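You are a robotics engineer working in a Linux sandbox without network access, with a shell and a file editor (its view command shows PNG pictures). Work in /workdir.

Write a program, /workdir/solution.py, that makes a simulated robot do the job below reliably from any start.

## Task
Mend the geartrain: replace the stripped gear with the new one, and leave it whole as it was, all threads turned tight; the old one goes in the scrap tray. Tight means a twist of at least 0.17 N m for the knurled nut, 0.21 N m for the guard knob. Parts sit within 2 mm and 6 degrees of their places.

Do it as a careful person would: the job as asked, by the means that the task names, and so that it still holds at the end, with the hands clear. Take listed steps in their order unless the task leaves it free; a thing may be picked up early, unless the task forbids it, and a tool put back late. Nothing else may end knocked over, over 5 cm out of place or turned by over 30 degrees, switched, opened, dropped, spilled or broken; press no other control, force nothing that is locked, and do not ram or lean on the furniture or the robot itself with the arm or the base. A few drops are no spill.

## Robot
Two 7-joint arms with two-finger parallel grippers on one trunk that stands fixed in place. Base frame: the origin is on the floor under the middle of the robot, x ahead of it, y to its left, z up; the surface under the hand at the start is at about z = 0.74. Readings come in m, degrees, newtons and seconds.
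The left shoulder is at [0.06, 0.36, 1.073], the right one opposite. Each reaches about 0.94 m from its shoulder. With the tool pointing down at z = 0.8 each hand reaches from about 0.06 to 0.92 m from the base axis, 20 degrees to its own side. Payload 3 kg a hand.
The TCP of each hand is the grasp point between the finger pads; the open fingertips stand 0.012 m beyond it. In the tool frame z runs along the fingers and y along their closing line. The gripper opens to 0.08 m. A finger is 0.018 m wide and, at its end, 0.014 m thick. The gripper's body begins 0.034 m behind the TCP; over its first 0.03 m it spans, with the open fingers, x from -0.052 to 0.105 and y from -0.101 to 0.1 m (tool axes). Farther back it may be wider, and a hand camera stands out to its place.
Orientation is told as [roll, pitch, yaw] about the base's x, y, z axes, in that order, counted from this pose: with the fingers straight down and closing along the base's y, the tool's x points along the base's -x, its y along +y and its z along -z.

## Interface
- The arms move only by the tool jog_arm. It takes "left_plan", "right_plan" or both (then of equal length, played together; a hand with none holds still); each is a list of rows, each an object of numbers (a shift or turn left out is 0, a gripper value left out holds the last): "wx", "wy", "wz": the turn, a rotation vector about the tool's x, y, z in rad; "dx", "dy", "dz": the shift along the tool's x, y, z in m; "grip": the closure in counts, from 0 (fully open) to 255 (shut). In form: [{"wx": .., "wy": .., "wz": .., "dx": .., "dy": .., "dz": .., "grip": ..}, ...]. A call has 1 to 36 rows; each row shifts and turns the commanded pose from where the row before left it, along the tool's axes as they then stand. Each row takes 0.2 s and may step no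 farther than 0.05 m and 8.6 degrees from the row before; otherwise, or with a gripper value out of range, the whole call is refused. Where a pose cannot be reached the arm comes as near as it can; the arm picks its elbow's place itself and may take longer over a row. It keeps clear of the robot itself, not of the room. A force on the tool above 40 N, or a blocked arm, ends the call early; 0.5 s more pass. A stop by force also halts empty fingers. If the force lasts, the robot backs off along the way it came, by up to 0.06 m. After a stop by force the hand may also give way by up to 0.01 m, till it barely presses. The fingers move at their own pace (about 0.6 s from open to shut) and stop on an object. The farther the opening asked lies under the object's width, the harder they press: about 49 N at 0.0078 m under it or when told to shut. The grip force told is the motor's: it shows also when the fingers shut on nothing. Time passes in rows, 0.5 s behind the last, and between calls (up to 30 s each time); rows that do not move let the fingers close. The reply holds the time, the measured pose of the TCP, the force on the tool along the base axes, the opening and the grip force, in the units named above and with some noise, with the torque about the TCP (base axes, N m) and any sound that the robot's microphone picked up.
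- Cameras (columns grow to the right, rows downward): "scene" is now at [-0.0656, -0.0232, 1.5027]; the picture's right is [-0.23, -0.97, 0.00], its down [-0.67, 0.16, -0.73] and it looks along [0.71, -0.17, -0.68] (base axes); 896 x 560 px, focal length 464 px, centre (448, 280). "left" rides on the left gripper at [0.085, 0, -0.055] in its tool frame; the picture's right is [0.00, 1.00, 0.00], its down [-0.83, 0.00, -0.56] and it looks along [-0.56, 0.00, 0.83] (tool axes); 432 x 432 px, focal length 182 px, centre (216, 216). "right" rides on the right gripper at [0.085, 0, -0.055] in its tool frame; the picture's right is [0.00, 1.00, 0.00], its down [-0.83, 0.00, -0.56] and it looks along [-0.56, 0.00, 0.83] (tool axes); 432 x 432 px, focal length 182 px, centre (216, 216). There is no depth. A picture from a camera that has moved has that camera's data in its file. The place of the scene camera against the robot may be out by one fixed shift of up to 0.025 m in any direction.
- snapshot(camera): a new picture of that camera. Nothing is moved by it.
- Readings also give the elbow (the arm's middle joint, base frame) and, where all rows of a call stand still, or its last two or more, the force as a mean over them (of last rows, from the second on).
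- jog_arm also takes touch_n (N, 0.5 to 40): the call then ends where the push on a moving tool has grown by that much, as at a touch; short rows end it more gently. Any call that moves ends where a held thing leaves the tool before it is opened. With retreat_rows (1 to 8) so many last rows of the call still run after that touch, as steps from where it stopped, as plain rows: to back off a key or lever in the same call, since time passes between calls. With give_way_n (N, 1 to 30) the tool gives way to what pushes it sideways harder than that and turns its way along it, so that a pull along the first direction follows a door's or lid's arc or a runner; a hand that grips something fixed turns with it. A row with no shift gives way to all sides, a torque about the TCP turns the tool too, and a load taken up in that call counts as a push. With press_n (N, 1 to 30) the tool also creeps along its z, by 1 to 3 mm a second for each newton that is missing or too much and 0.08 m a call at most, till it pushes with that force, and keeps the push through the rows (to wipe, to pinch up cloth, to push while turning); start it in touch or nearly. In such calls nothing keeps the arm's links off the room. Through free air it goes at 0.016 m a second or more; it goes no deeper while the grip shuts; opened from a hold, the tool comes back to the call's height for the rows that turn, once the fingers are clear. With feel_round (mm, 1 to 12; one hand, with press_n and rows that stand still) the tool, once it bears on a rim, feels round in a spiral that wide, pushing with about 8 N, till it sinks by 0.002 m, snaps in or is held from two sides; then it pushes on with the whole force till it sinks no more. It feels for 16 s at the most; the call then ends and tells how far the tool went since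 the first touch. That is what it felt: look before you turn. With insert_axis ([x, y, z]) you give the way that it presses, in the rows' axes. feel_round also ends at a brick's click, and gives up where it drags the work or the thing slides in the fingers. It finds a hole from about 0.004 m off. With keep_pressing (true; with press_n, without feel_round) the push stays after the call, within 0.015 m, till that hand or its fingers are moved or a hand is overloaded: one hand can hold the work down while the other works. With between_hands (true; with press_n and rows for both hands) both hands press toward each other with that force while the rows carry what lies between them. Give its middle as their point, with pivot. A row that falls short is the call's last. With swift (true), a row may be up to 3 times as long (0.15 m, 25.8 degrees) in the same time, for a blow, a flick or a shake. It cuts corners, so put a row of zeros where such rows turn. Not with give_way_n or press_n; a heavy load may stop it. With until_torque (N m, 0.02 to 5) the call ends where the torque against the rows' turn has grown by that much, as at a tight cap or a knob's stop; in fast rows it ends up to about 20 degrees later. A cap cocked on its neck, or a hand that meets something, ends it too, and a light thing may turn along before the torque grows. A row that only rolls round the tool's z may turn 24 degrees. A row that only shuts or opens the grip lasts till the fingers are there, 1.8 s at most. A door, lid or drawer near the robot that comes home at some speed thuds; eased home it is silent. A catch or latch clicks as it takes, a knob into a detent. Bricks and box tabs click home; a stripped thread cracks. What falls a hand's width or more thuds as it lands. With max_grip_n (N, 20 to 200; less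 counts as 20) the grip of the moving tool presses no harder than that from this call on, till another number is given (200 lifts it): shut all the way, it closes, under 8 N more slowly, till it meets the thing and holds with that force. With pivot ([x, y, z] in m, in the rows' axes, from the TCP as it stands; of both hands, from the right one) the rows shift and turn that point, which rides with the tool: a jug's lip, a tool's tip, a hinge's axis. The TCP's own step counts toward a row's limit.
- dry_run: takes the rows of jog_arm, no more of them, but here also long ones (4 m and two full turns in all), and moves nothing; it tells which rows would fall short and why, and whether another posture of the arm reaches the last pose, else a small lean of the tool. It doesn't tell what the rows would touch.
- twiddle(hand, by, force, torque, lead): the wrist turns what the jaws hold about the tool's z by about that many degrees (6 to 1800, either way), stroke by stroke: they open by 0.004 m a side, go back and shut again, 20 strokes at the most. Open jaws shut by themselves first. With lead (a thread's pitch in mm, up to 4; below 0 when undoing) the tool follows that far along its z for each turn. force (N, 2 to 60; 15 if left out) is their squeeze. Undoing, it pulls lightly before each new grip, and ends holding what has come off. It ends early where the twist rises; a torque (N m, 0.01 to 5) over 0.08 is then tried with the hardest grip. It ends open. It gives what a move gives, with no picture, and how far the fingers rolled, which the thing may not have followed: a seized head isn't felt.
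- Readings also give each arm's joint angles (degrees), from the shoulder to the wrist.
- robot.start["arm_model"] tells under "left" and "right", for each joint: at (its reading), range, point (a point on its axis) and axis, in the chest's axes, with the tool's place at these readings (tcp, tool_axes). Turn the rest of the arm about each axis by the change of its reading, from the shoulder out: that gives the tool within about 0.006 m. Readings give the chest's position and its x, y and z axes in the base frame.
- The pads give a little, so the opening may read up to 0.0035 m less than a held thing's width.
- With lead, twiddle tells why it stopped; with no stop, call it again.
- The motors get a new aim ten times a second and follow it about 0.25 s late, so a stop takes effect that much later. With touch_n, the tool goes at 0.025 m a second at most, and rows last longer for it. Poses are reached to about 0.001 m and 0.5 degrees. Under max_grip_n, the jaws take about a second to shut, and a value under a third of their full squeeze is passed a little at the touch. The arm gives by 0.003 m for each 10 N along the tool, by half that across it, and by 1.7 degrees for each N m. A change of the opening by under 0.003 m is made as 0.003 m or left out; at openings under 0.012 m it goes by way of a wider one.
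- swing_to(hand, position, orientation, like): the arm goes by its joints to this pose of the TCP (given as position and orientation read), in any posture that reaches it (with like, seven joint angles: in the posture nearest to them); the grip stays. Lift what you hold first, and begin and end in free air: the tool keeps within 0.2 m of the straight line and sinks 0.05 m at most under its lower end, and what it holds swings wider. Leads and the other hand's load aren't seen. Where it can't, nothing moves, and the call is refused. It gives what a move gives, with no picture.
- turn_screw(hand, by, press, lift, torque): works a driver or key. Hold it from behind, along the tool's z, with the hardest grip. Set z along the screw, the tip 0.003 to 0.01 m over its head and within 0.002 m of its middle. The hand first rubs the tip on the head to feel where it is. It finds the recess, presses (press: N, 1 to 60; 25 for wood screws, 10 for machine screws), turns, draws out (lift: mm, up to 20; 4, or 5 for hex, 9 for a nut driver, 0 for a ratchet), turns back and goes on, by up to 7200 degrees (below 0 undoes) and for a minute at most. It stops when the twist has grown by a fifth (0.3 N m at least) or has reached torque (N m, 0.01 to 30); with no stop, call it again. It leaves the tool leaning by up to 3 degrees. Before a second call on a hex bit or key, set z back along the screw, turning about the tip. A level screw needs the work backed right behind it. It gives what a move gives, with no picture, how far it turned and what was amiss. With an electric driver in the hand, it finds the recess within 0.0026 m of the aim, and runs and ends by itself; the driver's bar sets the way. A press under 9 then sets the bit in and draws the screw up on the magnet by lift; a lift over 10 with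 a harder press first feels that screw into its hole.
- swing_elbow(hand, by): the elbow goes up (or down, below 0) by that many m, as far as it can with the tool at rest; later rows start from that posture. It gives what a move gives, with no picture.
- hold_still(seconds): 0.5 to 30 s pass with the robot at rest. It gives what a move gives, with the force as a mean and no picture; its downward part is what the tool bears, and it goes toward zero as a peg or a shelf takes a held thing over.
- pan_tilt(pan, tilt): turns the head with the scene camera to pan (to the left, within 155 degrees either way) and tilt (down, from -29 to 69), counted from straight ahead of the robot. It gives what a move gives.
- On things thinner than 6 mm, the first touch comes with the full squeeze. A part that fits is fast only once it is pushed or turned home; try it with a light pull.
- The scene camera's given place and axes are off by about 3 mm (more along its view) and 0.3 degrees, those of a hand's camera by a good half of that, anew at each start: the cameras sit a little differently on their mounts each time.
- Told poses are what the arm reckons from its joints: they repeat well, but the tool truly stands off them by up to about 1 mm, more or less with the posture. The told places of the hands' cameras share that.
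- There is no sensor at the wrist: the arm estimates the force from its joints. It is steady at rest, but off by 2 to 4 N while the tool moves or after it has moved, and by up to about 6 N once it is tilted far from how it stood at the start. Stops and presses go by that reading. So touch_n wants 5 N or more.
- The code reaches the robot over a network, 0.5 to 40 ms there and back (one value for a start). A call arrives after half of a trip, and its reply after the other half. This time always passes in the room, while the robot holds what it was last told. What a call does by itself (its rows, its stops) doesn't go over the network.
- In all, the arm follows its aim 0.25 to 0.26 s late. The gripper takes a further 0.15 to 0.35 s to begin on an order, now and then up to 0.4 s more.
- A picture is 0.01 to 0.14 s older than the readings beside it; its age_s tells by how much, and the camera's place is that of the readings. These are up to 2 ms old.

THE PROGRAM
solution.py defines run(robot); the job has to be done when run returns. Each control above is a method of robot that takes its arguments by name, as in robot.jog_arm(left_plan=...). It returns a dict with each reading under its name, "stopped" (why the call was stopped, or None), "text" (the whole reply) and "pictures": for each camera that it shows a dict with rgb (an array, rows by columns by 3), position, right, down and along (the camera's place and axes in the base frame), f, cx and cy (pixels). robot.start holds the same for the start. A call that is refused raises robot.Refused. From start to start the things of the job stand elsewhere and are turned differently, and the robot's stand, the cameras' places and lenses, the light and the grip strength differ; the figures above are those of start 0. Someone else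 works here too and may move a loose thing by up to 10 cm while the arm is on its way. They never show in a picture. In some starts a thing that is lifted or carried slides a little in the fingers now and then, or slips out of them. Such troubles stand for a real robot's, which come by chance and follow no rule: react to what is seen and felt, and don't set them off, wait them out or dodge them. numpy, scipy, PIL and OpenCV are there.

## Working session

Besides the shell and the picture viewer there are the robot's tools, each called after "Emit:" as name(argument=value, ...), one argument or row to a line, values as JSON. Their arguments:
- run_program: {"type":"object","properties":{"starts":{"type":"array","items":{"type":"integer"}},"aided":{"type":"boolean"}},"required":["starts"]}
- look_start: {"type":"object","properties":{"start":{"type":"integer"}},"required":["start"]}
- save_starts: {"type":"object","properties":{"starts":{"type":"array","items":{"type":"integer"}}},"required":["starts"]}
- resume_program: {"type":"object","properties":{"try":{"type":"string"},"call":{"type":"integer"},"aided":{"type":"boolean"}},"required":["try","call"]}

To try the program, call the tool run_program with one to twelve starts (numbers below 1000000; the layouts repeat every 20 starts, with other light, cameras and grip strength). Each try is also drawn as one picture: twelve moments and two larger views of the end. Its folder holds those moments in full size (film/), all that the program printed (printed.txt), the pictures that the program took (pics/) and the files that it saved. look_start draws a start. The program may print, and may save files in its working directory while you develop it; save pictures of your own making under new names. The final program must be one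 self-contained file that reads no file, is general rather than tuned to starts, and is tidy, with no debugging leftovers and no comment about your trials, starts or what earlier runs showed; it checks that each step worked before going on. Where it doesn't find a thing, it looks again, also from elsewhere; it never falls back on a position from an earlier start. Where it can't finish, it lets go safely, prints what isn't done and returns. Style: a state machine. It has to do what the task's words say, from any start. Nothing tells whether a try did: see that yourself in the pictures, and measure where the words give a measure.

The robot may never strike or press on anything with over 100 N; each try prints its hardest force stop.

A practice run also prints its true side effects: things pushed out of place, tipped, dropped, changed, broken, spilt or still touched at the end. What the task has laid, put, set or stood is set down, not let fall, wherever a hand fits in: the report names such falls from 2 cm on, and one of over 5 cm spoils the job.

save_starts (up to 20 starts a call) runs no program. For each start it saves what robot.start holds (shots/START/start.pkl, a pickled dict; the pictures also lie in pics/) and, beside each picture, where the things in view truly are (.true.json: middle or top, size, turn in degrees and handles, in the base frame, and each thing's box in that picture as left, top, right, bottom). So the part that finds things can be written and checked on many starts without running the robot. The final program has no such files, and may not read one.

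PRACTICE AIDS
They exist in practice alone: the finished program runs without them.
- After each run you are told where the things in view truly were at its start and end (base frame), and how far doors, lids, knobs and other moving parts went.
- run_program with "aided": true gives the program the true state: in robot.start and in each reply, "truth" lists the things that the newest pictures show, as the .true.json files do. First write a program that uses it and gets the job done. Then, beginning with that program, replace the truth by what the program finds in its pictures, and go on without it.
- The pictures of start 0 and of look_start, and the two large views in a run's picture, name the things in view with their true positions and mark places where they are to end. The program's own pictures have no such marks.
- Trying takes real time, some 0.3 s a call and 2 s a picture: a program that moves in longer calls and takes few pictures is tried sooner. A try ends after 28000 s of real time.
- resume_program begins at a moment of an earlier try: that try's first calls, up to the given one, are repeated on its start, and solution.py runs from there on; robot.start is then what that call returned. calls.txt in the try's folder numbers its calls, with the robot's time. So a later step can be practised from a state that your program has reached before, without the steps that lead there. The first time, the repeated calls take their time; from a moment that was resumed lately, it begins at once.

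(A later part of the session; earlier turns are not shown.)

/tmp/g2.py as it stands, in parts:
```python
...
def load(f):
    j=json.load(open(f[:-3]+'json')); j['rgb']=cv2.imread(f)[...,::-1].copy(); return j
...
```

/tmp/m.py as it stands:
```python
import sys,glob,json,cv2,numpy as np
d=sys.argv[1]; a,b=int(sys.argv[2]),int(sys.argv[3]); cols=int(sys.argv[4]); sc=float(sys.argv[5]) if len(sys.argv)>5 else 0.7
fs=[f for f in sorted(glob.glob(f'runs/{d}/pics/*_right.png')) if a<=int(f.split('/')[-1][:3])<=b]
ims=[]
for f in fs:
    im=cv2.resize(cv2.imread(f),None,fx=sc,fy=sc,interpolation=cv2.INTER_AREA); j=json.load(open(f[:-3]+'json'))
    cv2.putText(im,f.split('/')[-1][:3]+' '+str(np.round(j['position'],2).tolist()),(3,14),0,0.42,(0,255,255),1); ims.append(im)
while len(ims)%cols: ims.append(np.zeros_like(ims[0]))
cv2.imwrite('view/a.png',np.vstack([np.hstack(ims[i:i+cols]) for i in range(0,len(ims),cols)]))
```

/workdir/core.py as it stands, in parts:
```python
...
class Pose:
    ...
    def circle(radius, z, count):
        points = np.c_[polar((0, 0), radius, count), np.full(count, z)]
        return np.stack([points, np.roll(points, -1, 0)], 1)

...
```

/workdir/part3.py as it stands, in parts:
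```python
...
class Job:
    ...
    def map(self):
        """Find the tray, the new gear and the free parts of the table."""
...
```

Emit:
run_program(
  starts=[412,413,414,415,416,417,418,419,420,421,422,423],
)

```text
start 412: the program ran to its end; ended at 945 s after 547 calls; force stops 0; side effects: none; picture: runs/036_start412/film.png
truly, at the start (base frame, m): small gear middle [0.665, -0.076, 0.771], turned -90.0 degrees; new gear middle [0.572, -0.426, 0.751], turned -3.0 degrees; thrust collar middle [0.665, -0.122, 0.786], turned -90.0 degrees; large gear middle [0.665, -0.176, 0.771], turned -90.0 degrees; thrust collar middle [0.665, -0.176, 0.786], turned -90.0 degrees; gear guard middle [0.665, -0.13, 0.828], turned -90.0 degrees; knurled nut middle [0.665, -0.076, 0.797], turned -90.0 degrees; knurled nut middle [0.665, -0.122, 0.797], turned -90.0 degrees; knurled nut middle [0.665, -0.176, 0.797], turned -90.0 degrees; guard knob middle [0.665, -0.034, 0.829], turned -90.0 degrees; guard knob middle [0.665, -0.226, 0.829], turned -90.0 degrees; stripped gear middle [0.665, -0.122, 0.771], turned -90.0 degrees; scrap tray top [0.67, 0.13, 0.744], turned -90.0 degrees; scrap tray middle [0.67, 0.13, 0.754], turned -90.0 degrees; gear leaflet middle [0.918, 0.166, 0.873], turned -86.0 degrees
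truly, at the end (base frame, m): small gear middle [0.665, -0.076, 0.771], turned -90.0 degrees; thrust collar middle [0.665, -0.076, 0.786], turned -90.0 degrees; new gear middle [0.665, -0.122, 0.771], turned 48.0 degrees; thrust collar middle [0.665, -0.122, 0.786], turned -90.0 degrees; large gear middle [0.665, -0.176, 0.771], turned -90.0 degrees; thrust collar middle [0.665, -0.176, 0.786], turned -90.0 degrees; gear guard middle [0.665, -0.129, 0.828], turned -90.0 degrees; knurled nut middle [0.665, -0.076, 0.797], turned -90.0 degrees; knurled nut middle [0.665, -0.122, 0.797], turned -62.0 degrees; knurled nut middle [0.665, -0.176, 0.797], turned -90.0 degrees; guard knob middle [0.665, -0.034, 0.829], turned -73.0 degrees; guard knob middle [0.665, -0.226, 0.829], turned -96.0 degrees; stripped gear middle [0.669, 0.129, 0.755], turned -135.0 degrees; scrap tray top [0.67, 0.13, 0.744], turned -90.0 degrees; scrap tray middle [0.67, 0.13, 0.754], turned -90.0 degrees; fuse cover middle [0.62, 0.595, 0.776], turned -90.0 degrees
Pick the right knob: it is not where it was.
The geartrain is mended and the stripped gear is in the scrap tray.

start 413: the program ran to its end; ended at 998 s after 597 calls; force stops 0; side effects: none; picture: runs/036_start413/film.png
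truly, at the start (base frame, m): small gear middle [0.715, 0.024, 0.771], turned -90.0 degrees; new gear middle [0.752, -0.217, 0.751], turned 116.0 degrees; large gear middle [0.715, -0.076, 0.771], turned -90.0 degrees; thrust collar middle [0.715, -0.076, 0.786], turned -90.0 degrees; gear guard middle [0.715, -0.03, 0.828], turned -90.0 degrees; knurled nut middle [0.715, 0.024, 0.797], turned -90.0 degrees; knurled nut middle [0.715, -0.022, 0.797], turned -90.0 degrees; knurled nut middle [0.715, -0.076, 0.797], turned -90.0 degrees; guard knob middle [0.715, 0.066, 0.829], turned -90.0 degrees; guard knob middle [0.715, -0.126, 0.829], turned -90.0 degrees; stripped gear middle [0.715, -0.022, 0.771], turned -90.0 degrees; scrap tray top [0.71, 0.163, 0.744], turned 24.0 degrees; scrap tray middle [0.71, 0.163, 0.754], turned 24.0 degrees; gear leaflet middle [0.941, 0.205, 0.873], turned -85.0 degrees
truly, at the end (base frame, m): small gear middle [0.715, 0.024, 0.771], turned -90.0 degrees; thrust collar middle [0.715, 0.024, 0.786], turned -90.0 degrees; new gear middle [0.715, -0.022, 0.771], turned -160.0 degrees; thrust collar middle [0.715, -0.022, 0.786], turned -90.0 degrees; large gear middle [0.715, -0.076, 0.771], turned -90.0 degrees; thrust collar middle [0.715, -0.076, 0.786], turned -90.0 degrees; gear guard middle [0.715, -0.031, 0.828], turned -90.0 degrees; knurled nut middle [0.715, 0.024, 0.797], turned -90.0 degrees; knurled nut middle [0.715, -0.022, 0.797], turned 69.0 degrees; knurled nut middle [0.715, -0.076, 0.797], turned -90.0 degrees; guard knob middle [0.715, 0.066, 0.829], turned -72.0 degrees; guard knob middle [0.715, -0.126, 0.829], turned -27.0 degrees; stripped gear middle [0.709, 0.157, 0.755], turned -73.0 degrees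; scrap tray top [0.71, 0.163, 0.744], turned 24.0 degrees; scrap tray middle [0.71, 0.163, 0.754], turned 24.0 degrees
Park the right knob: it slipped out of the fingers.
Park the nut: it slipped out of the fingers.
The geartrain is mended and the stripped gear is in the scrap tray.

start 414: the program ran to its end; ended at 925 s after 494 calls; force stops 0; side effects: none; picture: runs/036_start414/film.png
truly, at the start (base frame, m): small gear middle [0.665, -0.176, 0.771], turned -90.0 degrees; thrust collar middle [0.665, -0.176, 0.786], turned -90.0 degrees; new gear middle [0.584, -0.361, 0.751], turned -77.0 degrees; thrust collar middle [0.665, -0.222, 0.786], turned -90.0 degrees; large gear middle [0.665, -0.276, 0.771], turned -90.0 degrees; thrust collar middle [0.665, -0.276, 0.786], turned -90.0 degrees; gear guard middle [0.665, -0.23, 0.828], turned -90.0 degrees; knurled nut middle [0.665, -0.176, 0.797], turned -90.0 degrees; knurled nut middle [0.665, -0.222, 0.797], turned -90.0 degrees; knurled nut middle [0.665, -0.276, 0.797], turned -90.0 degrees; guard knob middle [0.665, -0.134, 0.829], turned -90.0 degrees; guard knob middle [0.665, -0.326, 0.829], turned -90.0 degrees; stripped gear middle [0.665, -0.222, 0.771], turned -90.0 degrees; scrap tray top [0.67, 0.03, 0.744], turned -90.0 degrees; scrap tray middle [0.67, 0.03, 0.754], turned -90.0 degrees; gear leaflet middle [0.893, 0.016, 0.873], turned -90.0 degrees
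truly, at the end (base frame, m): small gear middle [0.665, -0.176, 0.771], turned -90.0 degrees; thrust collar middle [0.665, -0.176, 0.786], turned -90.0 degrees; new gear middle [0.585, -0.363, 0.751], turned -73.0 degrees; thrust collar middle [0.524, -0.44, 0.744], turned -165.0 degrees; large gear middle [0.665, -0.276, 0.771], turned -90.0 degrees; thrust collar middle [0.665, -0.276, 0.786], turned -90.0 degrees; gear guard middle [0.5, -0.229, 0.754], turned -90.0 degrees; knurled nut middle [0.665, -0.176, 0.797], turned -90.0 degrees; knurled nut middle [0.52, -0.021, 0.746], turned -177.0 degrees; knurled nut middle [0.665, -0.276, 0.797], turned -90.0 degrees; guard knob middle [0.501, -0.07, 0.749], turned 160.0 degrees; guard knob middle [0.5, -0.39, 0.749], turned 177.0 degrees; stripped gear middle [0.67, 0.029, 0.755], turned -135.0 degrees; scrap tray top [0.67, 0.03, 0.744], turned -90.0 degrees; scrap tray middle [0.67, 0.03, 0.754], turned -90.0 degrees; gear leaflet middle [0.893, 0.016, 0.873], turned -90.0 degrees
Fit the new gear: it slipped out of the fingers.
Stopped, because the new gear is nowhere to be seen. Not done: fit the new gear, fit the collar, fit the nut, fit the guard, fit the right knob, fit the left knob.

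start 415: the program ran to its end; ended at 880 s after 517 calls; force stops 0; side effects: none; picture: runs/036_start415/film.png
truly, at the start (base frame, m): small gear middle [0.715, -0.076, 0.771], turned -90.0 degrees; thrust collar middle [0.715, -0.076, 0.786], turned -90.0 degrees; new gear middle [0.638, -0.291, 0.751], turned 141.0 degrees; thrust collar middle [0.715, -0.122, 0.786], turned -90.0 degrees; large gear middle [0.715, -0.176, 0.771], turned -90.0 degrees; thrust collar middle [0.715, -0.176, 0.786], turned -90.0 degrees; gear guard middle [0.715, -0.13, 0.828], turned -90.0 degrees; knurled nut middle [0.715, -0.076, 0.797], turned -90.0 degrees; knurled nut middle [0.715, -0.122, 0.797], turned -90.0 degrees; knurled nut middle [0.715, -0.176, 0.797], turned -90.0 degrees; guard knob middle [0.715, -0.034, 0.829], turned -90.0 degrees; guard knob middle [0.715, -0.226, 0.829], turned -90.0 degrees; stripped gear middle [0.715, -0.122, 0.771], turned -90.0 degrees; scrap tray top [0.731, 0.063, 0.744], turned -160.0 degrees; scrap tray middle [0.731, 0.063, 0.754], turned -160.0 degrees
truly, at the end (base frame, m): small gear middle [0.715, -0.076, 0.771], turned -90.0 degrees; thrust collar middle [0.715, -0.076, 0.786], turned -90.0 degrees; new gear middle [0.715, -0.122, 0.771], turned -173.0 degrees; thrust collar middle [0.715, -0.122, 0.786], turned -86.0 degrees; large gear middle [0.715, -0.176, 0.771], turned -90.0 degrees; thrust collar middle [0.715, -0.176, 0.786], turned -90.0 degrees; gear guard middle [0.716, -0.13, 0.828], turned -90.0 degrees; knurled nut middle [0.715, -0.076, 0.797], turned -90.0 degrees; knurled nut middle [0.715, -0.122, 0.797], turned -61.0 degrees; knurled nut middle [0.715, -0.176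, 0.797], turned -90.0 degrees; guard knob middle [0.715, -0.034, 0.829], turned -84.0 degrees; guard knob middle [0.715, -0.226, 0.829], turned -70.0 degrees; stripped gear middle [0.73, 0.06, 0.755], turned -36.0 degrees; scrap tray top [0.731, 0.063, 0.744], turned -160.0 degrees; scrap tray middle [0.731, 0.063, 0.754], turned -160.0 degrees
The geartrain is mended and the stripped gear is in the scrap tray.

start 416: the program ran to its end; ended at 914 s after 521 calls; force stops 0; side effects: none; picture: runs/036_start416/film.png
truly, at the start (base frame, m): small gear middle [0.715, -0.076, 0.771], turned -90.0 degrees; thrust collar middle [0.715, -0.076, 0.786], turned -90.0 degrees; new gear middle [0.719, -0.36, 0.751], turned -103.0 degrees; thrust collar middle [0.715, -0.122, 0.786], turned -90.0 degrees; large gear middle [0.715, -0.176, 0.771], turned -90.0 degrees; thrust collar middle [0.715, -0.176, 0.786], turned -90.0 degrees; gear guard middle [0.715, -0.13, 0.828], turned -90.0 degrees; knurled nut middle [0.715, -0.076, 0.797], turned -90.0 degrees; knurled nut middle [0.715, -0.122, 0.797], turned -90.0 degrees; knurled nut middle [0.715, -0.176, 0.797], turned -90.0 degrees; guard knob middle [0.715, -0.034, 0.829], turned -90.0 degrees; guard knob middle [0.715, -0.226, 0.829], turned -90.0 degrees; stripped gear middle [0.715, -0.122, 0.771], turned -90.0 degrees; scrap tray top [0.72, 0.13, 0.744], turned -90.0 degrees; scrap tray middle [0.72, 0.13, 0.754], turned -90.0 degrees
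truly, at the end (base frame, m): small gear middle [0.715, -0.076, 0.771], turned -90.0 degrees; thrust collar middle [0.715, -0.076, 0.786], turned -90.0 degrees; new gear middle [0.715, -0.122, 0.771], turned -49.0 degrees; thrust collar middle [0.715, -0.122, 0.786], turned -92.0 degrees; large gear middle [0.715, -0.176, 0.771], turned -90.0 degrees; thrust collar middle [0.715, -0.176, 0.786], turned -90.0 degrees; gear guard middle [0.715, -0.129, 0.828], turned -90.0 degrees; knurled nut middle [0.715, -0.076, 0.797], turned -90.0 degrees; knurled nut middle [0.715, -0.122, 0.797], turned -63.0 degrees; knurled nut middle [0.715, -0.176, 0.797], turned -90.0 degrees; guard knob middle [0.715, -0.034, 0.829], turned -75.0 degrees; guard knob middle [0.715, -0.226, 0.829], turned -77.0 degrees; stripped gear middle [0.715, 0.128, 0.755], turned -135.0 degrees; scrap tray top [0.72, 0.13, 0.744], turned -90.0 degrees; scrap tray middle [0.72, 0.13, 0.754], turned -90.0 degrees
The geartrain is mended and the stripped gear is in the scrap tray.

start 417: the program ran to its end; ended at 991 s after 593 calls; force stops 0; side effects: none; picture: runs/036_start417/film.png
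truly, at the start (base frame, m): small gear middle [0.715, -0.076, 0.771], turned -90.0 degrees; thrust collar middle [0.715, -0.076, 0.786], turned -90.0 degrees; new gear middle [0.757, -0.347, 0.751], turned -52.0 degrees; thrust collar middle [0.715, -0.122, 0.786], turned -90.0 degrees; large gear middle [0.715, -0.176, 0.771], turned -90.0 degrees; thrust collar middle [0.715, -0.176, 0.786], turned -90.0 degrees; gear guard middle [0.715, -0.13, 0.828], turned -90.0 degrees; knurled nut middle [0.715, -0.076, 0.797], turned -90.0 degrees; knurled nut middle [0.715, -0.122, 0.797], turned -90.0 degrees; knurled nut middle [0.715, -0.176, 0.797], turned -90.0 degrees; guard knob middle [0.715, -0.034, 0.829], turned -90.0 degrees; guard knob middle [0.715, -0.226, 0.829], turned -90.0 degrees; stripped gear middle [0.715, -0.122, 0.771], turned -90.0 degrees; scrap tray top [0.72, 0.13, 0.744], turned -90.0 degrees; scrap tray middle [0.72, 0.13, 0.754], turned -90.0 degrees
truly, at the end (base frame, m): small gear middle [0.715, -0.076, 0.771], turned -90.0 degrees; thrust collar middle [0.715, -0.076, 0.786], turned -90.0 degrees; new gear middle [0.715, -0.122, 0.771], turned -7.0 degrees; thrust collar middle [0.716, -0.122, 0.786], turned -96.0 degrees; large gear middle [0.715, -0.176, 0.771], turned -90.0 degrees; thrust collar middle [0.715, -0.176, 0.786], turned -90.0 degrees; gear guard middle [0.715, -0.13, 0.828], turned -90.0 degrees; knurled nut middle [0.715, -0.076, 0.797], turned -90.0 degrees; knurled nut middle [0.715, -0.122, 0.797], turned -53.0 degrees; knurled nut middle [0.715, -0.176, 0.797], turned -90.0 degrees; guard knob middle [0.715, -0.034, 0.829], turned -78.0 degrees; guard knob middle [0.715, -0.226, 0.829], turned -73.0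 degrees; stripped gear middle [0.717, 0.128, 0.755], turned -135.0 degrees; scrap tray top [0.72, 0.13, 0.744], turned -90.0 degrees; scrap tray middle [0.72, 0.13, 0.754], turned -90.0 degrees
Pick the collar: the hand did not get where it was going.
Pick the right knob: it is not where it was.
The geartrain is mended and the stripped gear is in the scrap tray.

start 418: the program ran to its end; ended at 1085 s after 652 calls; force stops 0; side effects: none; picture: runs/036_start418/film.png
truly, at the start (base frame, m): small gear middle [0.715, -0.176, 0.771], turned -90.0 degrees; thrust collar middle [0.715, -0.176, 0.786], turned -90.0 degrees; new gear middle [0.691, -0.444, 0.751], turned 41.0 degrees; thrust collar middle [0.715, -0.222, 0.786], turned -90.0 degrees; large gear middle [0.715, -0.276, 0.771], turned -90.0 degrees; thrust collar middle [0.715, -0.276, 0.786], turned -90.0 degrees; gear guard middle [0.715, -0.23, 0.828], turned -90.0 degrees; knurled nut middle [0.715, -0.176, 0.797], turned -90.0 degrees; knurled nut middle [0.715, -0.222, 0.797], turned -90.0 degrees; knurled nut middle [0.715, -0.276, 0.797], turned -90.0 degrees; guard knob middle [0.715, -0.134, 0.829], turned -90.0 degrees; guard knob middle [0.715, -0.326, 0.829], turned -90.0 degrees; stripped gear middle [0.715, -0.222, 0.771], turned -90.0 degrees; scrap tray top [0.72, 0.03, 0.744], turned -90.0 degrees
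truly, at the end (base frame, m): small gear middle [0.715, -0.176, 0.771], turned -90.0 degrees; thrust collar middle [0.715, -0.176, 0.786], turned -90.0 degrees; new gear middle [0.715, -0.222, 0.771], turned 76.0 degrees; thrust collar middle [0.715, -0.222, 0.786], turned 137.0 degrees; large gear middle [0.715, -0.276, 0.771], turned -90.0 degrees; thrust collar middle [0.715, -0.276, 0.786], turned -90.0 degrees; gear guard middle [0.715, -0.23, 0.828], turned -90.0 degrees; knurled nut middle [0.715, -0.176, 0.797], turned -90.0 degrees; knurled nut middle [0.715, -0.222, 0.797], turned -67.0 degrees; knurled nut middle [0.715, -0.276, 0.797], turned -90.0 degrees; guard knob middle [0.715, -0.134, 0.829], turned -69.0 degrees; guard knob middle [0.715, -0.326, 0.829], turned -83.0 degrees; stripped gear middle [0.718, 0.03, 0.755], turned -138.0 degrees; scrap tray top [0.72, 0.03, 0.744], turned -90.0 degrees; scrap tray middle [0.72, 0.03, 0.754], turned -90.0 degrees; fuse cover middle [0.67, 0.495, 0.776], turned -90.0 degrees
Fit the collar: it slid in the fingers.
Fit the collar: it slipped out of the fingers.
Fit the collar: it slipped out of the fingers.
The geartrain is mended and the stripped gear is in the scrap tray.

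start 419: the program ran to its end; ended at 1163 s after 699 calls; force stops 0; side effects: none; picture: runs/036_start419/film.png
truly, at the start (base frame, m): small gear middle [0.715, -0.076, 0.771], turned -90.0 degrees; thrust collar middle [0.715, -0.076, 0.786], turned -90.0 degrees; new gear middle [0.66, -0.336, 0.751], turned 41.0 degrees; thrust collar middle [0.715, -0.122, 0.786], turned -90.0 degrees; large gear middle [0.715, -0.176, 0.771], turned -90.0 degrees; thrust collar middle [0.715, -0.176, 0.786], turned -90.0 degrees; gear guard middle [0.715, -0.13, 0.828], turned -90.0 degrees; knurled nut middle [0.715, -0.076, 0.797], turned -90.0 degrees; knurled nut middle [0.715, -0.122, 0.797], turned -90.0 degrees; knurled nut middle [0.715, -0.176, 0.797], turned -90.0 degrees; guard knob middle [0.715, -0.034, 0.829], turned -90.0 degrees; guard knob middle [0.715, -0.226, 0.829], turned -90.0 degrees; stripped gear middle [0.715, -0.122, 0.771], turned -90.0 degrees; scrap tray top [0.72, 0.13, 0.744], turned -90.0 degrees; scrap tray middle [0.72, 0.13, 0.754], turned -90.0 degrees; gear leaflet middle [0.97, 0.093, 0.873], turned -87.0 degrees
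truly, at the end (base frame, m): small gear middle [0.715, -0.076, 0.771], turned -90.0 degrees; thrust collar middle [0.715, -0.076, 0.786], turned -90.0 degrees; new gear middle [0.715, -0.122, 0.771], turned 90.0 degrees; thrust collar middle [0.715, -0.122, 0.786], turned -91.0 degrees; large gear middle [0.715, -0.176, 0.771], turned -90.0 degrees; thrust collar middle [0.715, -0.176, 0.786], turned -90.0 degrees; gear guard middle [0.716, -0.13, 0.828], turned -90.0 degrees; knurled nut middle [0.715, -0.076, 0.797], turned -90.0 degrees; knurled nut middle [0.715, -0.122, 0.797], turned -61.0 degrees; knurled nut middle [0.715, -0.176, 0.797], turned -90.0 degrees; guard knob middle [0.715, -0.034, 0.829], turned -68.0 degrees; guard knob middle [0.715, -0.226, 0.829], turned 20.0 degrees; stripped gear middle [0.718, 0.128, 0.755], turned -135.0 degrees; scrap tray top [0.72, 0.13, 0.744], turned -90.0 degrees; scrap tray middle [0.72, 0.13, 0.754], turned -90.0 degrees
Park the left knob: it slipped out of the fingers.
Park the guard: it slipped out of the fingers.
Fit the right knob: it slipped out of the fingers.
The geartrain is mended and the stripped gear is in the scrap tray.

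start 420: the program ran to its end; ended at 893 s after 522 calls; force stops 0; side effects: none; picture: runs/036_start420/film.png
truly, at the start (base frame, m): small gear middle [0.665, -0.176, 0.771], turned -90.0 degrees; new gear middle [0.634, -0.514, 0.751], turned -119.0 degrees; large gear middle [0.665, -0.276, 0.771], turned -90.0 degrees; thrust collar middle [0.665, -0.276, 0.786], turned -90.0 degrees; gear guard middle [0.665, -0.23, 0.828], turned -90.0 degrees; knurled nut middle [0.665, -0.176, 0.797], turned -90.0 degrees; knurled nut middle [0.665, -0.222, 0.797], turned -90.0 degrees; knurled nut middle [0.665, -0.276, 0.797], turned -90.0 degrees; guard knob middle [0.665, -0.134, 0.829], turned -90.0 degrees; guard knob middle [0.665, -0.326, 0.829], turned -90.0 degrees; stripped gear middle [0.665, -0.222, 0.771], turned -90.0 degrees; scrap tray top [0.67, 0.03, 0.744], turned -90.0 degrees; scrap tray middle [0.67, 0.03, 0.754], turned -90.0 degrees
truly, at the end (base frame, m): small gear middle [0.665, -0.176, 0.771], turned -90.0 degrees; thrust collar middle [0.665, -0.176, 0.786], turned -90.0 degrees; new gear middle [0.665, -0.222, 0.771], turned -63.0 degrees; thrust collar middle [0.665, -0.222, 0.786], turned -92.0 degrees; large gear middle [0.665, -0.276, 0.771], turned -90.0 degrees; thrust collar middle [0.665, -0.276, 0.786], turned -90.0 degrees; gear guard middle [0.665, -0.229, 0.828], turned -90.0 degrees; knurled nut middle [0.665, -0.176, 0.797], turned -90.0 degrees; knurled nut middle [0.665, -0.222, 0.797], turned -61.0 degrees; knurled nut middle [0.665, -0.276, 0.797], turned -90.0 degrees; guard knob middle [0.665, -0.134, 0.829], turned -72.0 degrees; guard knob middle [0.665, -0.326, 0.829], turned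 -74.0 degrees; stripped gear middle [0.668, 0.03, 0.755], turned -135.0 degrees; scrap tray top [0.67, 0.03, 0.744], turned -90.0 degrees; scrap tray middle [0.67, 0.03, 0.754], turned -90.0 degrees; fuse cover middle [0.62, 0.495, 0.776], turned -90.0 degrees
The geartrain is mended and the stripped gear is in the scrap tray.

start 421: the program ran to its end; ended at 1058 s after 626 calls; force stops 0; side effects: none; picture: runs/036_start421/film.png
truly, at the start (base frame, m): small gear middle [0.615, 0.024, 0.771], turned -90.0 degrees; thrust collar middle [0.615, 0.024, 0.786], turned -90.0 degrees; new gear middle [0.619, -0.242, 0.751], turned -174.0 degrees; thrust collar middle [0.615, -0.022, 0.786], turned -90.0 degrees; large gear middle [0.615, -0.076, 0.771], turned -90.0 degrees; thrust collar middle [0.615, -0.076, 0.786], turned -90.0 degrees; gear guard middle [0.615, -0.03, 0.828], turned -90.0 degrees; knurled nut middle [0.615, 0.024, 0.797], turned -90.0 degrees; knurled nut middle [0.615, -0.022, 0.797], turned -90.0 degrees; knurled nut middle [0.615, -0.076, 0.797], turned -90.0 degrees; guard knob middle [0.615, 0.066, 0.829], turned -90.0 degrees; guard knob middle [0.615, -0.126, 0.829], turned -90.0 degrees; stripped gear middle [0.615, -0.022, 0.771], turned -90.0 degrees; scrap tray top [0.62, 0.23, 0.744], turned -90.0 degrees; gear leaflet middle [0.815, 0.288, 0.873], turned -94.0 degrees; scrap tray middle [0.62, 0.23, 0.754], turned -90.0 degrees
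truly, at the end (base frame, m): small gear middle [0.615, 0.024, 0.771], turned -90.0 degrees; thrust collar middle [0.615, 0.024, 0.786], turned -90.0 degrees; new gear middle [0.615, -0.022, 0.771], turned -159.0 degrees; thrust collar middle [0.615, -0.021, 0.786], turned -54.0 degrees; large gear middle [0.615, -0.076, 0.771], turned -90.0 degrees; thrust collar middle [0.615, -0.076, 0.786], turned -90.0 degrees; gear guard middle [0.615, -0.031, 0.828], turned -90.0 degrees; knurled nut middle [0.615, 0.024, 0.797], turned -90.0 degrees; knurled nut middle [0.615, -0.022, 0.797], turned -59.0 degrees; knurled nut middle [0.615, -0.076, 0.797], turned -90.0 degrees; guard knob middle [0.615, 0.066, 0.829], turned -95.0 degrees; guard knob middle [0.615, -0.126, 0.829], turned 56.0 degrees; stripped gear middle [0.618, 0.228, 0.755], turned -137.0 degrees; scrap tray top [0.62, 0.23, 0.744], turned -90.0 degrees; scrap tray middle [0.62, 0.23, 0.754], turned -90.0 degrees
Fit the collar: it slipped out of the fingers.
Fit the right knob: it slipped out of the fingers.
The geartrain is mended and the stripped gear is in the scrap tray.

start 422: the program ran to its end; ended at 1090 s after 662 calls; force stops 0; side effects: none; picture: runs/036_start422/film.png
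truly, at the start (base frame, m): small gear middle [0.715, -0.126, 0.771], turned -90.0 degrees; thrust collar middle [0.715, -0.126, 0.786], turned -90.0 degrees; new gear middle [0.57, -0.159, 0.751], turned 38.0 degrees; large gear middle [0.715, -0.226, 0.771], turned -90.0 degrees; gear guard middle [0.715, -0.18, 0.828], turned -90.0 degrees; knurled nut middle [0.715, -0.126, 0.797], turned -90.0 degrees; knurled nut middle [0.715, -0.172, 0.797], turned -90.0 degrees; knurled nut middle [0.715, -0.226, 0.797], turned -90.0 degrees; guard knob middle [0.715, -0.084, 0.829], turned -90.0 degrees; guard knob middle [0.715, -0.276, 0.829], turned -90.0 degrees; stripped gear middle [0.715, -0.172, 0.771], turned -90.0 degrees; scrap tray top [0.72, 0.08, 0.744], turned -90.0 degrees
truly, at the end (base frame, m): small gear middle [0.715, -0.126, 0.771], turned -90.0 degrees; thrust collar middle [0.715, -0.126, 0.786], turned -90.0 degrees; new gear middle [0.715, -0.172, 0.771], turned 90.0 degrees; large gear middle [0.715, -0.226, 0.771], turned -90.0 degrees; thrust collar middle [0.715, -0.226, 0.786], turned -90.0 degrees; gear guard middle [0.716, -0.18, 0.828], turned -90.0 degrees; knurled nut middle [0.715, -0.126, 0.797], turned -90.0 degrees; knurled nut middle [0.715, -0.172, 0.797], turned -58.0 degrees; knurled nut middle [0.715, -0.226, 0.797], turned -90.0 degrees; guard knob middle [0.715, -0.084, 0.829], turned -55.0 degrees; guard knob middle [0.715, -0.276, 0.829], turned -139.0 degrees; stripped gear middle [0.719, 0.079, 0.755], turned -135.0 degrees; scrap tray top [0.72, 0.08, 0.744], turned -90.0 degrees; scrap tray middle [0.72, 0.08, 0.754], turned -90.0 degrees; fuse cover middle [0.67, 0.545, 0.776], turned -90.0 degrees
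Fit the collar: it slipped out of the fingers.
Fit the guard: it slipped out of the fingers.
Fit the left knob: it slid in the fingers.
The geartrain is mended and the stripped gear is in the scrap tray.

start 423: the program ran to its end; ended at 901 s after 521 calls; force stops 0; side effects: none; picture: runs/036_start423/film.png
truly, at the start (base frame, m): small gear middle [0.665, -0.026, 0.771], turned -90.0 degrees; thrust collar middle [0.665, -0.026, 0.786], turned -90.0 degrees; new gear middle [0.581, -0.298, 0.751], turned 25.0 degrees; thrust collar middle [0.665, -0.072, 0.786], turned -90.0 degrees; large gear middle [0.665, -0.126, 0.771], turned -90.0 degrees; thrust collar middle [0.665, -0.126, 0.786], turned -90.0 degrees; gear guard middle [0.665, -0.08, 0.828], turned -90.0 degrees; knurled nut middle [0.665, -0.026, 0.797], turned -90.0 degrees; knurled nut middle [0.665, -0.072, 0.797], turned -90.0 degrees; knurled nut middle [0.665, -0.126, 0.797], turned -90.0 degrees; guard knob middle [0.665, 0.016, 0.829], turned -90.0 degrees; guard knob middle [0.665, -0.176, 0.829], turned -90.0 degrees; stripped gear middle [0.665, -0.072, 0.771], turned -90.0 degrees; scrap tray top [0.708, 0.102, 0.744], turned -179.0 degrees; scrap tray middle [0.708, 0.102, 0.754], turned -179.0 degrees
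truly, at the end (base frame, m): small gear middle [0.665, -0.026, 0.771], turned -90.0 degrees; thrust collar middle [0.665, -0.026, 0.786], turned -90.0 degrees; new gear middle [0.665, -0.072, 0.771], turned 76.0 degrees; thrust collar middle [0.665, -0.072, 0.786], turned -91.0 degrees; large gear middle [0.665, -0.126, 0.771], turned -90.0 degrees; thrust collar middle [0.665, -0.126, 0.786], turned -90.0 degrees; gear guard middle [0.666, -0.08, 0.828], turned -90.0 degrees; knurled nut middle [0.665, -0.026, 0.797], turned -90.0 degrees; knurled nut middle [0.665, -0.072, 0.797], turned -59.0 degrees; knurled nut middle [0.665, -0.126, 0.797], turned -90.0 degrees; guard knob middle [0.665, 0.016, 0.829], turned -77.0 degrees; guard knob middle [0.665, -0.176, 0.829], turned -77.0 degrees; stripped gear middle [0.706, 0.101, 0.755], turned -50.0 degrees; scrap tray top [0.708, 0.102, 0.744], turned -179.0 degrees; scrap tray middle [0.708, 0.102, 0.754], turned -179.0 degrees
The geartrain is mended and the stripped gear is in the scrap tray.
```

```bash
cd /workdir; ls runs/036_start414/pics | grep right.png | tr '\n' ' ' | sed 's/_right.png//g'; python3 /tmp/m.py 036_start414 280 345 6 0.5
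```

```text
000 005 009 012 016 031 035 039 042 046 050 054 057 106 115 162 171 178 187 190 193 196 200 244 252 259 267 271 277 287 290 294 297 301 310 313 316 319 323 326 329 332 336 339 342 345 348 351 355 358 361 364 367 371 374 377 380 383 386 390 393 396 399 402 405 409 412 415 418 421 424 428 431 434 437 440 443 446 449 453 456 459 462 465 468 472 475 479 482 485 488 491 495 498 501 504 507 510 513 516 520 523 526 529 532 535 538 542 545 
```

View /workdir/view/a.png

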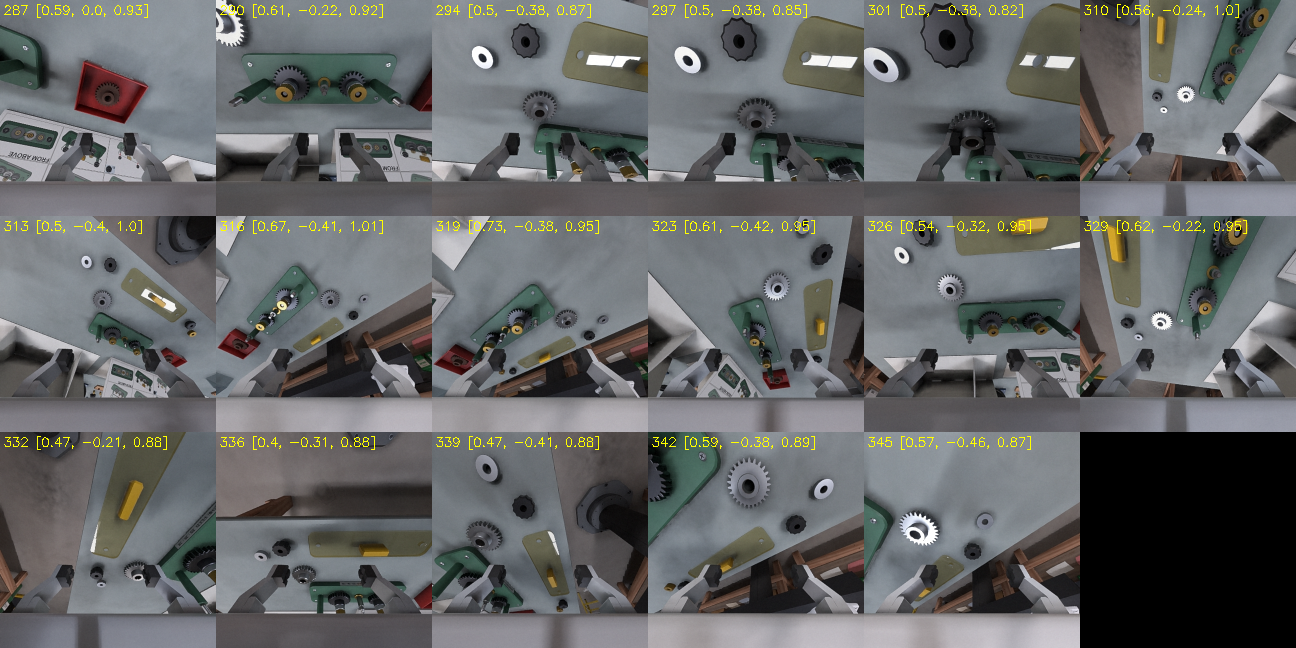

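```bash
cd /workdir; cat > /tmp/b.py <<'E'
import numpy as np,cv2,sys
ims=[]
for s,g in ((314,(0.584,-0.361)),(303,(0.581,-0.298)),(313,(0.752,-0.217)),(315,(0.638,-0.291)),(317,(0.757,-0.347)),(319,(0.66,-0.336))):
    m=np.load(f'runs/030_start{s}/map.npz'); im=np.dstack([m['bare']*150+m['seen']*60]*3).astype(np.uint8); c=m['centre']
    px=lambda xy:(int((xy[1]-c[1]+0.45)/0.002),int((xy[0]-c[0]+0.45)/0.002))
    cv2.circle(im,px(g),14,(0,0,255),1); cv2.rectangle(im,px(c-(0.045,0.124)),px(c+(0.045,0.124)),(0,255,0),1)
    cv2.line(im,px(c+(0.12,-0.45)),px(c+(0.12,0.45)),(255,0,0),1)
    im=im[70:330][::-1,::-1].copy(); cv2.putText(im,str(s),(3,15),0,0.5,(0,255,255),1); ims.append(im)
cv2.imwrite('view/a.png',np.vstack([np.hstack(ims[:3]),np.hstack(ims[3:])]))
E
python3 /tmp/b.py; awk 'NR>1{d=$2-p; printf "%s:%.1f%s ", $1,d,($4=="snapshot"?"S":"")} {p=$2}' runs/036_start417/calls.txt | tr ' ' '\n' | sed -n '205,262p' | tr '\n' ' '; ls runs/036_start417/pics | grep right.png | tr '\n' ' ' | sed 's/_right.png//g'
```

```text
206:1.2 207:5.6 208:2.2 209:2.8 210:1.1 211:1.3 212:1.0 213:0.0S 214:1.1 215:4.4 216:2.5 217:1.1 218:1.0 219:0.0S 220:1.7 221:5.8 222:2.1 223:2.6 224:1.2 225:1.3 226:1.0 227:0.0S 228:7.5 229:1.0 230:0.0S 231:1.2 232:4.1 233:2.7 234:1.1 235:1.0 236:0.0S 237:2.2 238:6.5 239:1.7 240:3.0 241:1.1 242:1.3 243:1.5 244:1.0 245:0.0S 246:4.4 247:1.0 248:0.0S 249:1.1 250:4.1 251:1.0 252:0.0S 253:1.6 254:1.0 255:0.0S 256:1.7 257:1.3 258:1.0 259:0.0S 260:1.0 261:6.9 262:0.7 263:1.0 000 005 009 012 016 032 036 040 043 047 051 055 058 108 117 162 171 178 187 190 193 196 200 242 251 258 266 270 276 286 289 293 296 300 306 314 318 324 327 330 333 336 340 343 347 350 354 359 368 371 375 380 452 456 459 463 468 477 482 485 488 491 494 497 500 505 508 512 517 573 577 580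 584 590 644 647 
```

View /workdir/view/a.png

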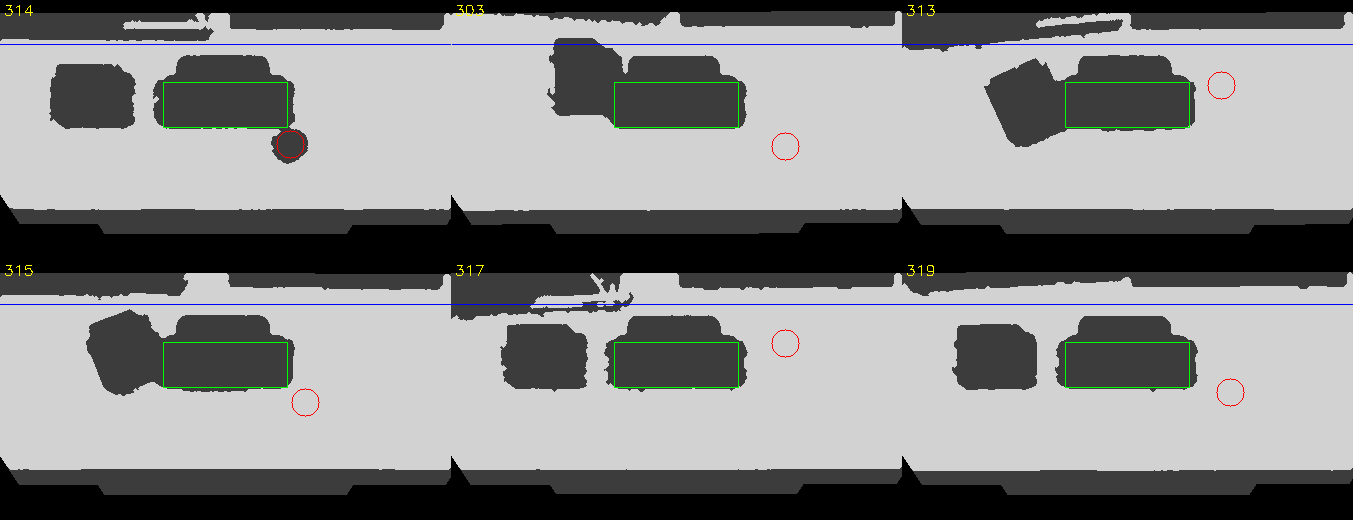

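```bash
cd /workdir && md5sum solution.py && wc -l part*.py solution.py && cat build.sh && grep -n "def " part2.py
```

```text
4880098e6c8ff8eba3ca50ffe8dd4799  solution.py
   413 part1.py
   210 part1b.py
   441 part2.py
   738 part3.py
  1802 solution.py
  3604 total
cat part1.py part1b.py part2.py part3.py > core.py; cat core.py "$@" > solution.py; python3 -c "import ast;ast.parse(open('solution.py').read())"
3:def calibrate(sightings, places, z):
5:    def misfit(guess):
17:def row(shift=(0, 0, 0), turn=(0, 0, 0)):
21:def grip_row(opening):
25:def twist_rows(clockwise, per_row=22.5):
34:    def __init__(self, robot):
43:    def position(self):
47:    def axes(self):
51:    def opening(self):
55:    def yaw(self):
59:    def slant(self):
63:    def squeezing(self):
66:    def adopt(self, share=1.0):
72:    def note(self, reading):
79:    def play(self, rows, **options):
95:    def waypoint(self, xy, z, yaw=None):
98:    def rows_through(self, waypoints, step):
112:    def follow(self, waypoints, step=0.025, **options):
120:    def move(self, xy, z, yaw=None, **options):
123:    def shift(self, xy, z, step=0.004, **options):
127:    def feel_down(self, z, touch_n=7, step=0.0012):
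134:    def roll_to(self, yaw):
141:    def open(self, opening):
145:    def shut(self):
148:    def comes_along(self, lift):
157:    def picture(self):
164:    def rest_left_hand(self):
185:    def points(self, table):
194:    def pose(self, table):
198:    def has_colour(self, rgb):
205:    def fits_ring(self, view, xy, z):
213:    def fits_pose(self, views, pose):
219:def inside(xy, centre, angle, half):
227:    def __init__(self, knob_places):
239:    def set_posts(self, places):
245:    def at(self, left, front):
248:    def local(self, xy):
252:    def index(self, xy):
257:    def by_lane(self, start, goal):
263:    def add_view(self, view):
268:    def finish_map(self):
280:    def obstacles(self, apart_from=None):
297:    def highest(self, xy, reach, apart_from):
302:    def safe_heights(self, places, axes, points):
310:    def turning_place(self, xy):
316:    def known_middles(self, apart_from):
323:    def tiles(self, place, apart_from):
329:    def suspects(self, views, part, near):
348:    def room_about(self, things, free=None):
355:    def best_yaw(self, part, xy, z, opening, yaws=None):
366:    def free_spots(self, part, near, taken, margin):
379:    def free_spot(self, part, near, taken=()):
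384:    def columns(self, xy, apart_from):
391:    def in_reach(self, position, axes, strain):
397:    def plan_grip(self, part, pose, failed):
427:    def plan_release(self, part, held, near, taken):
```

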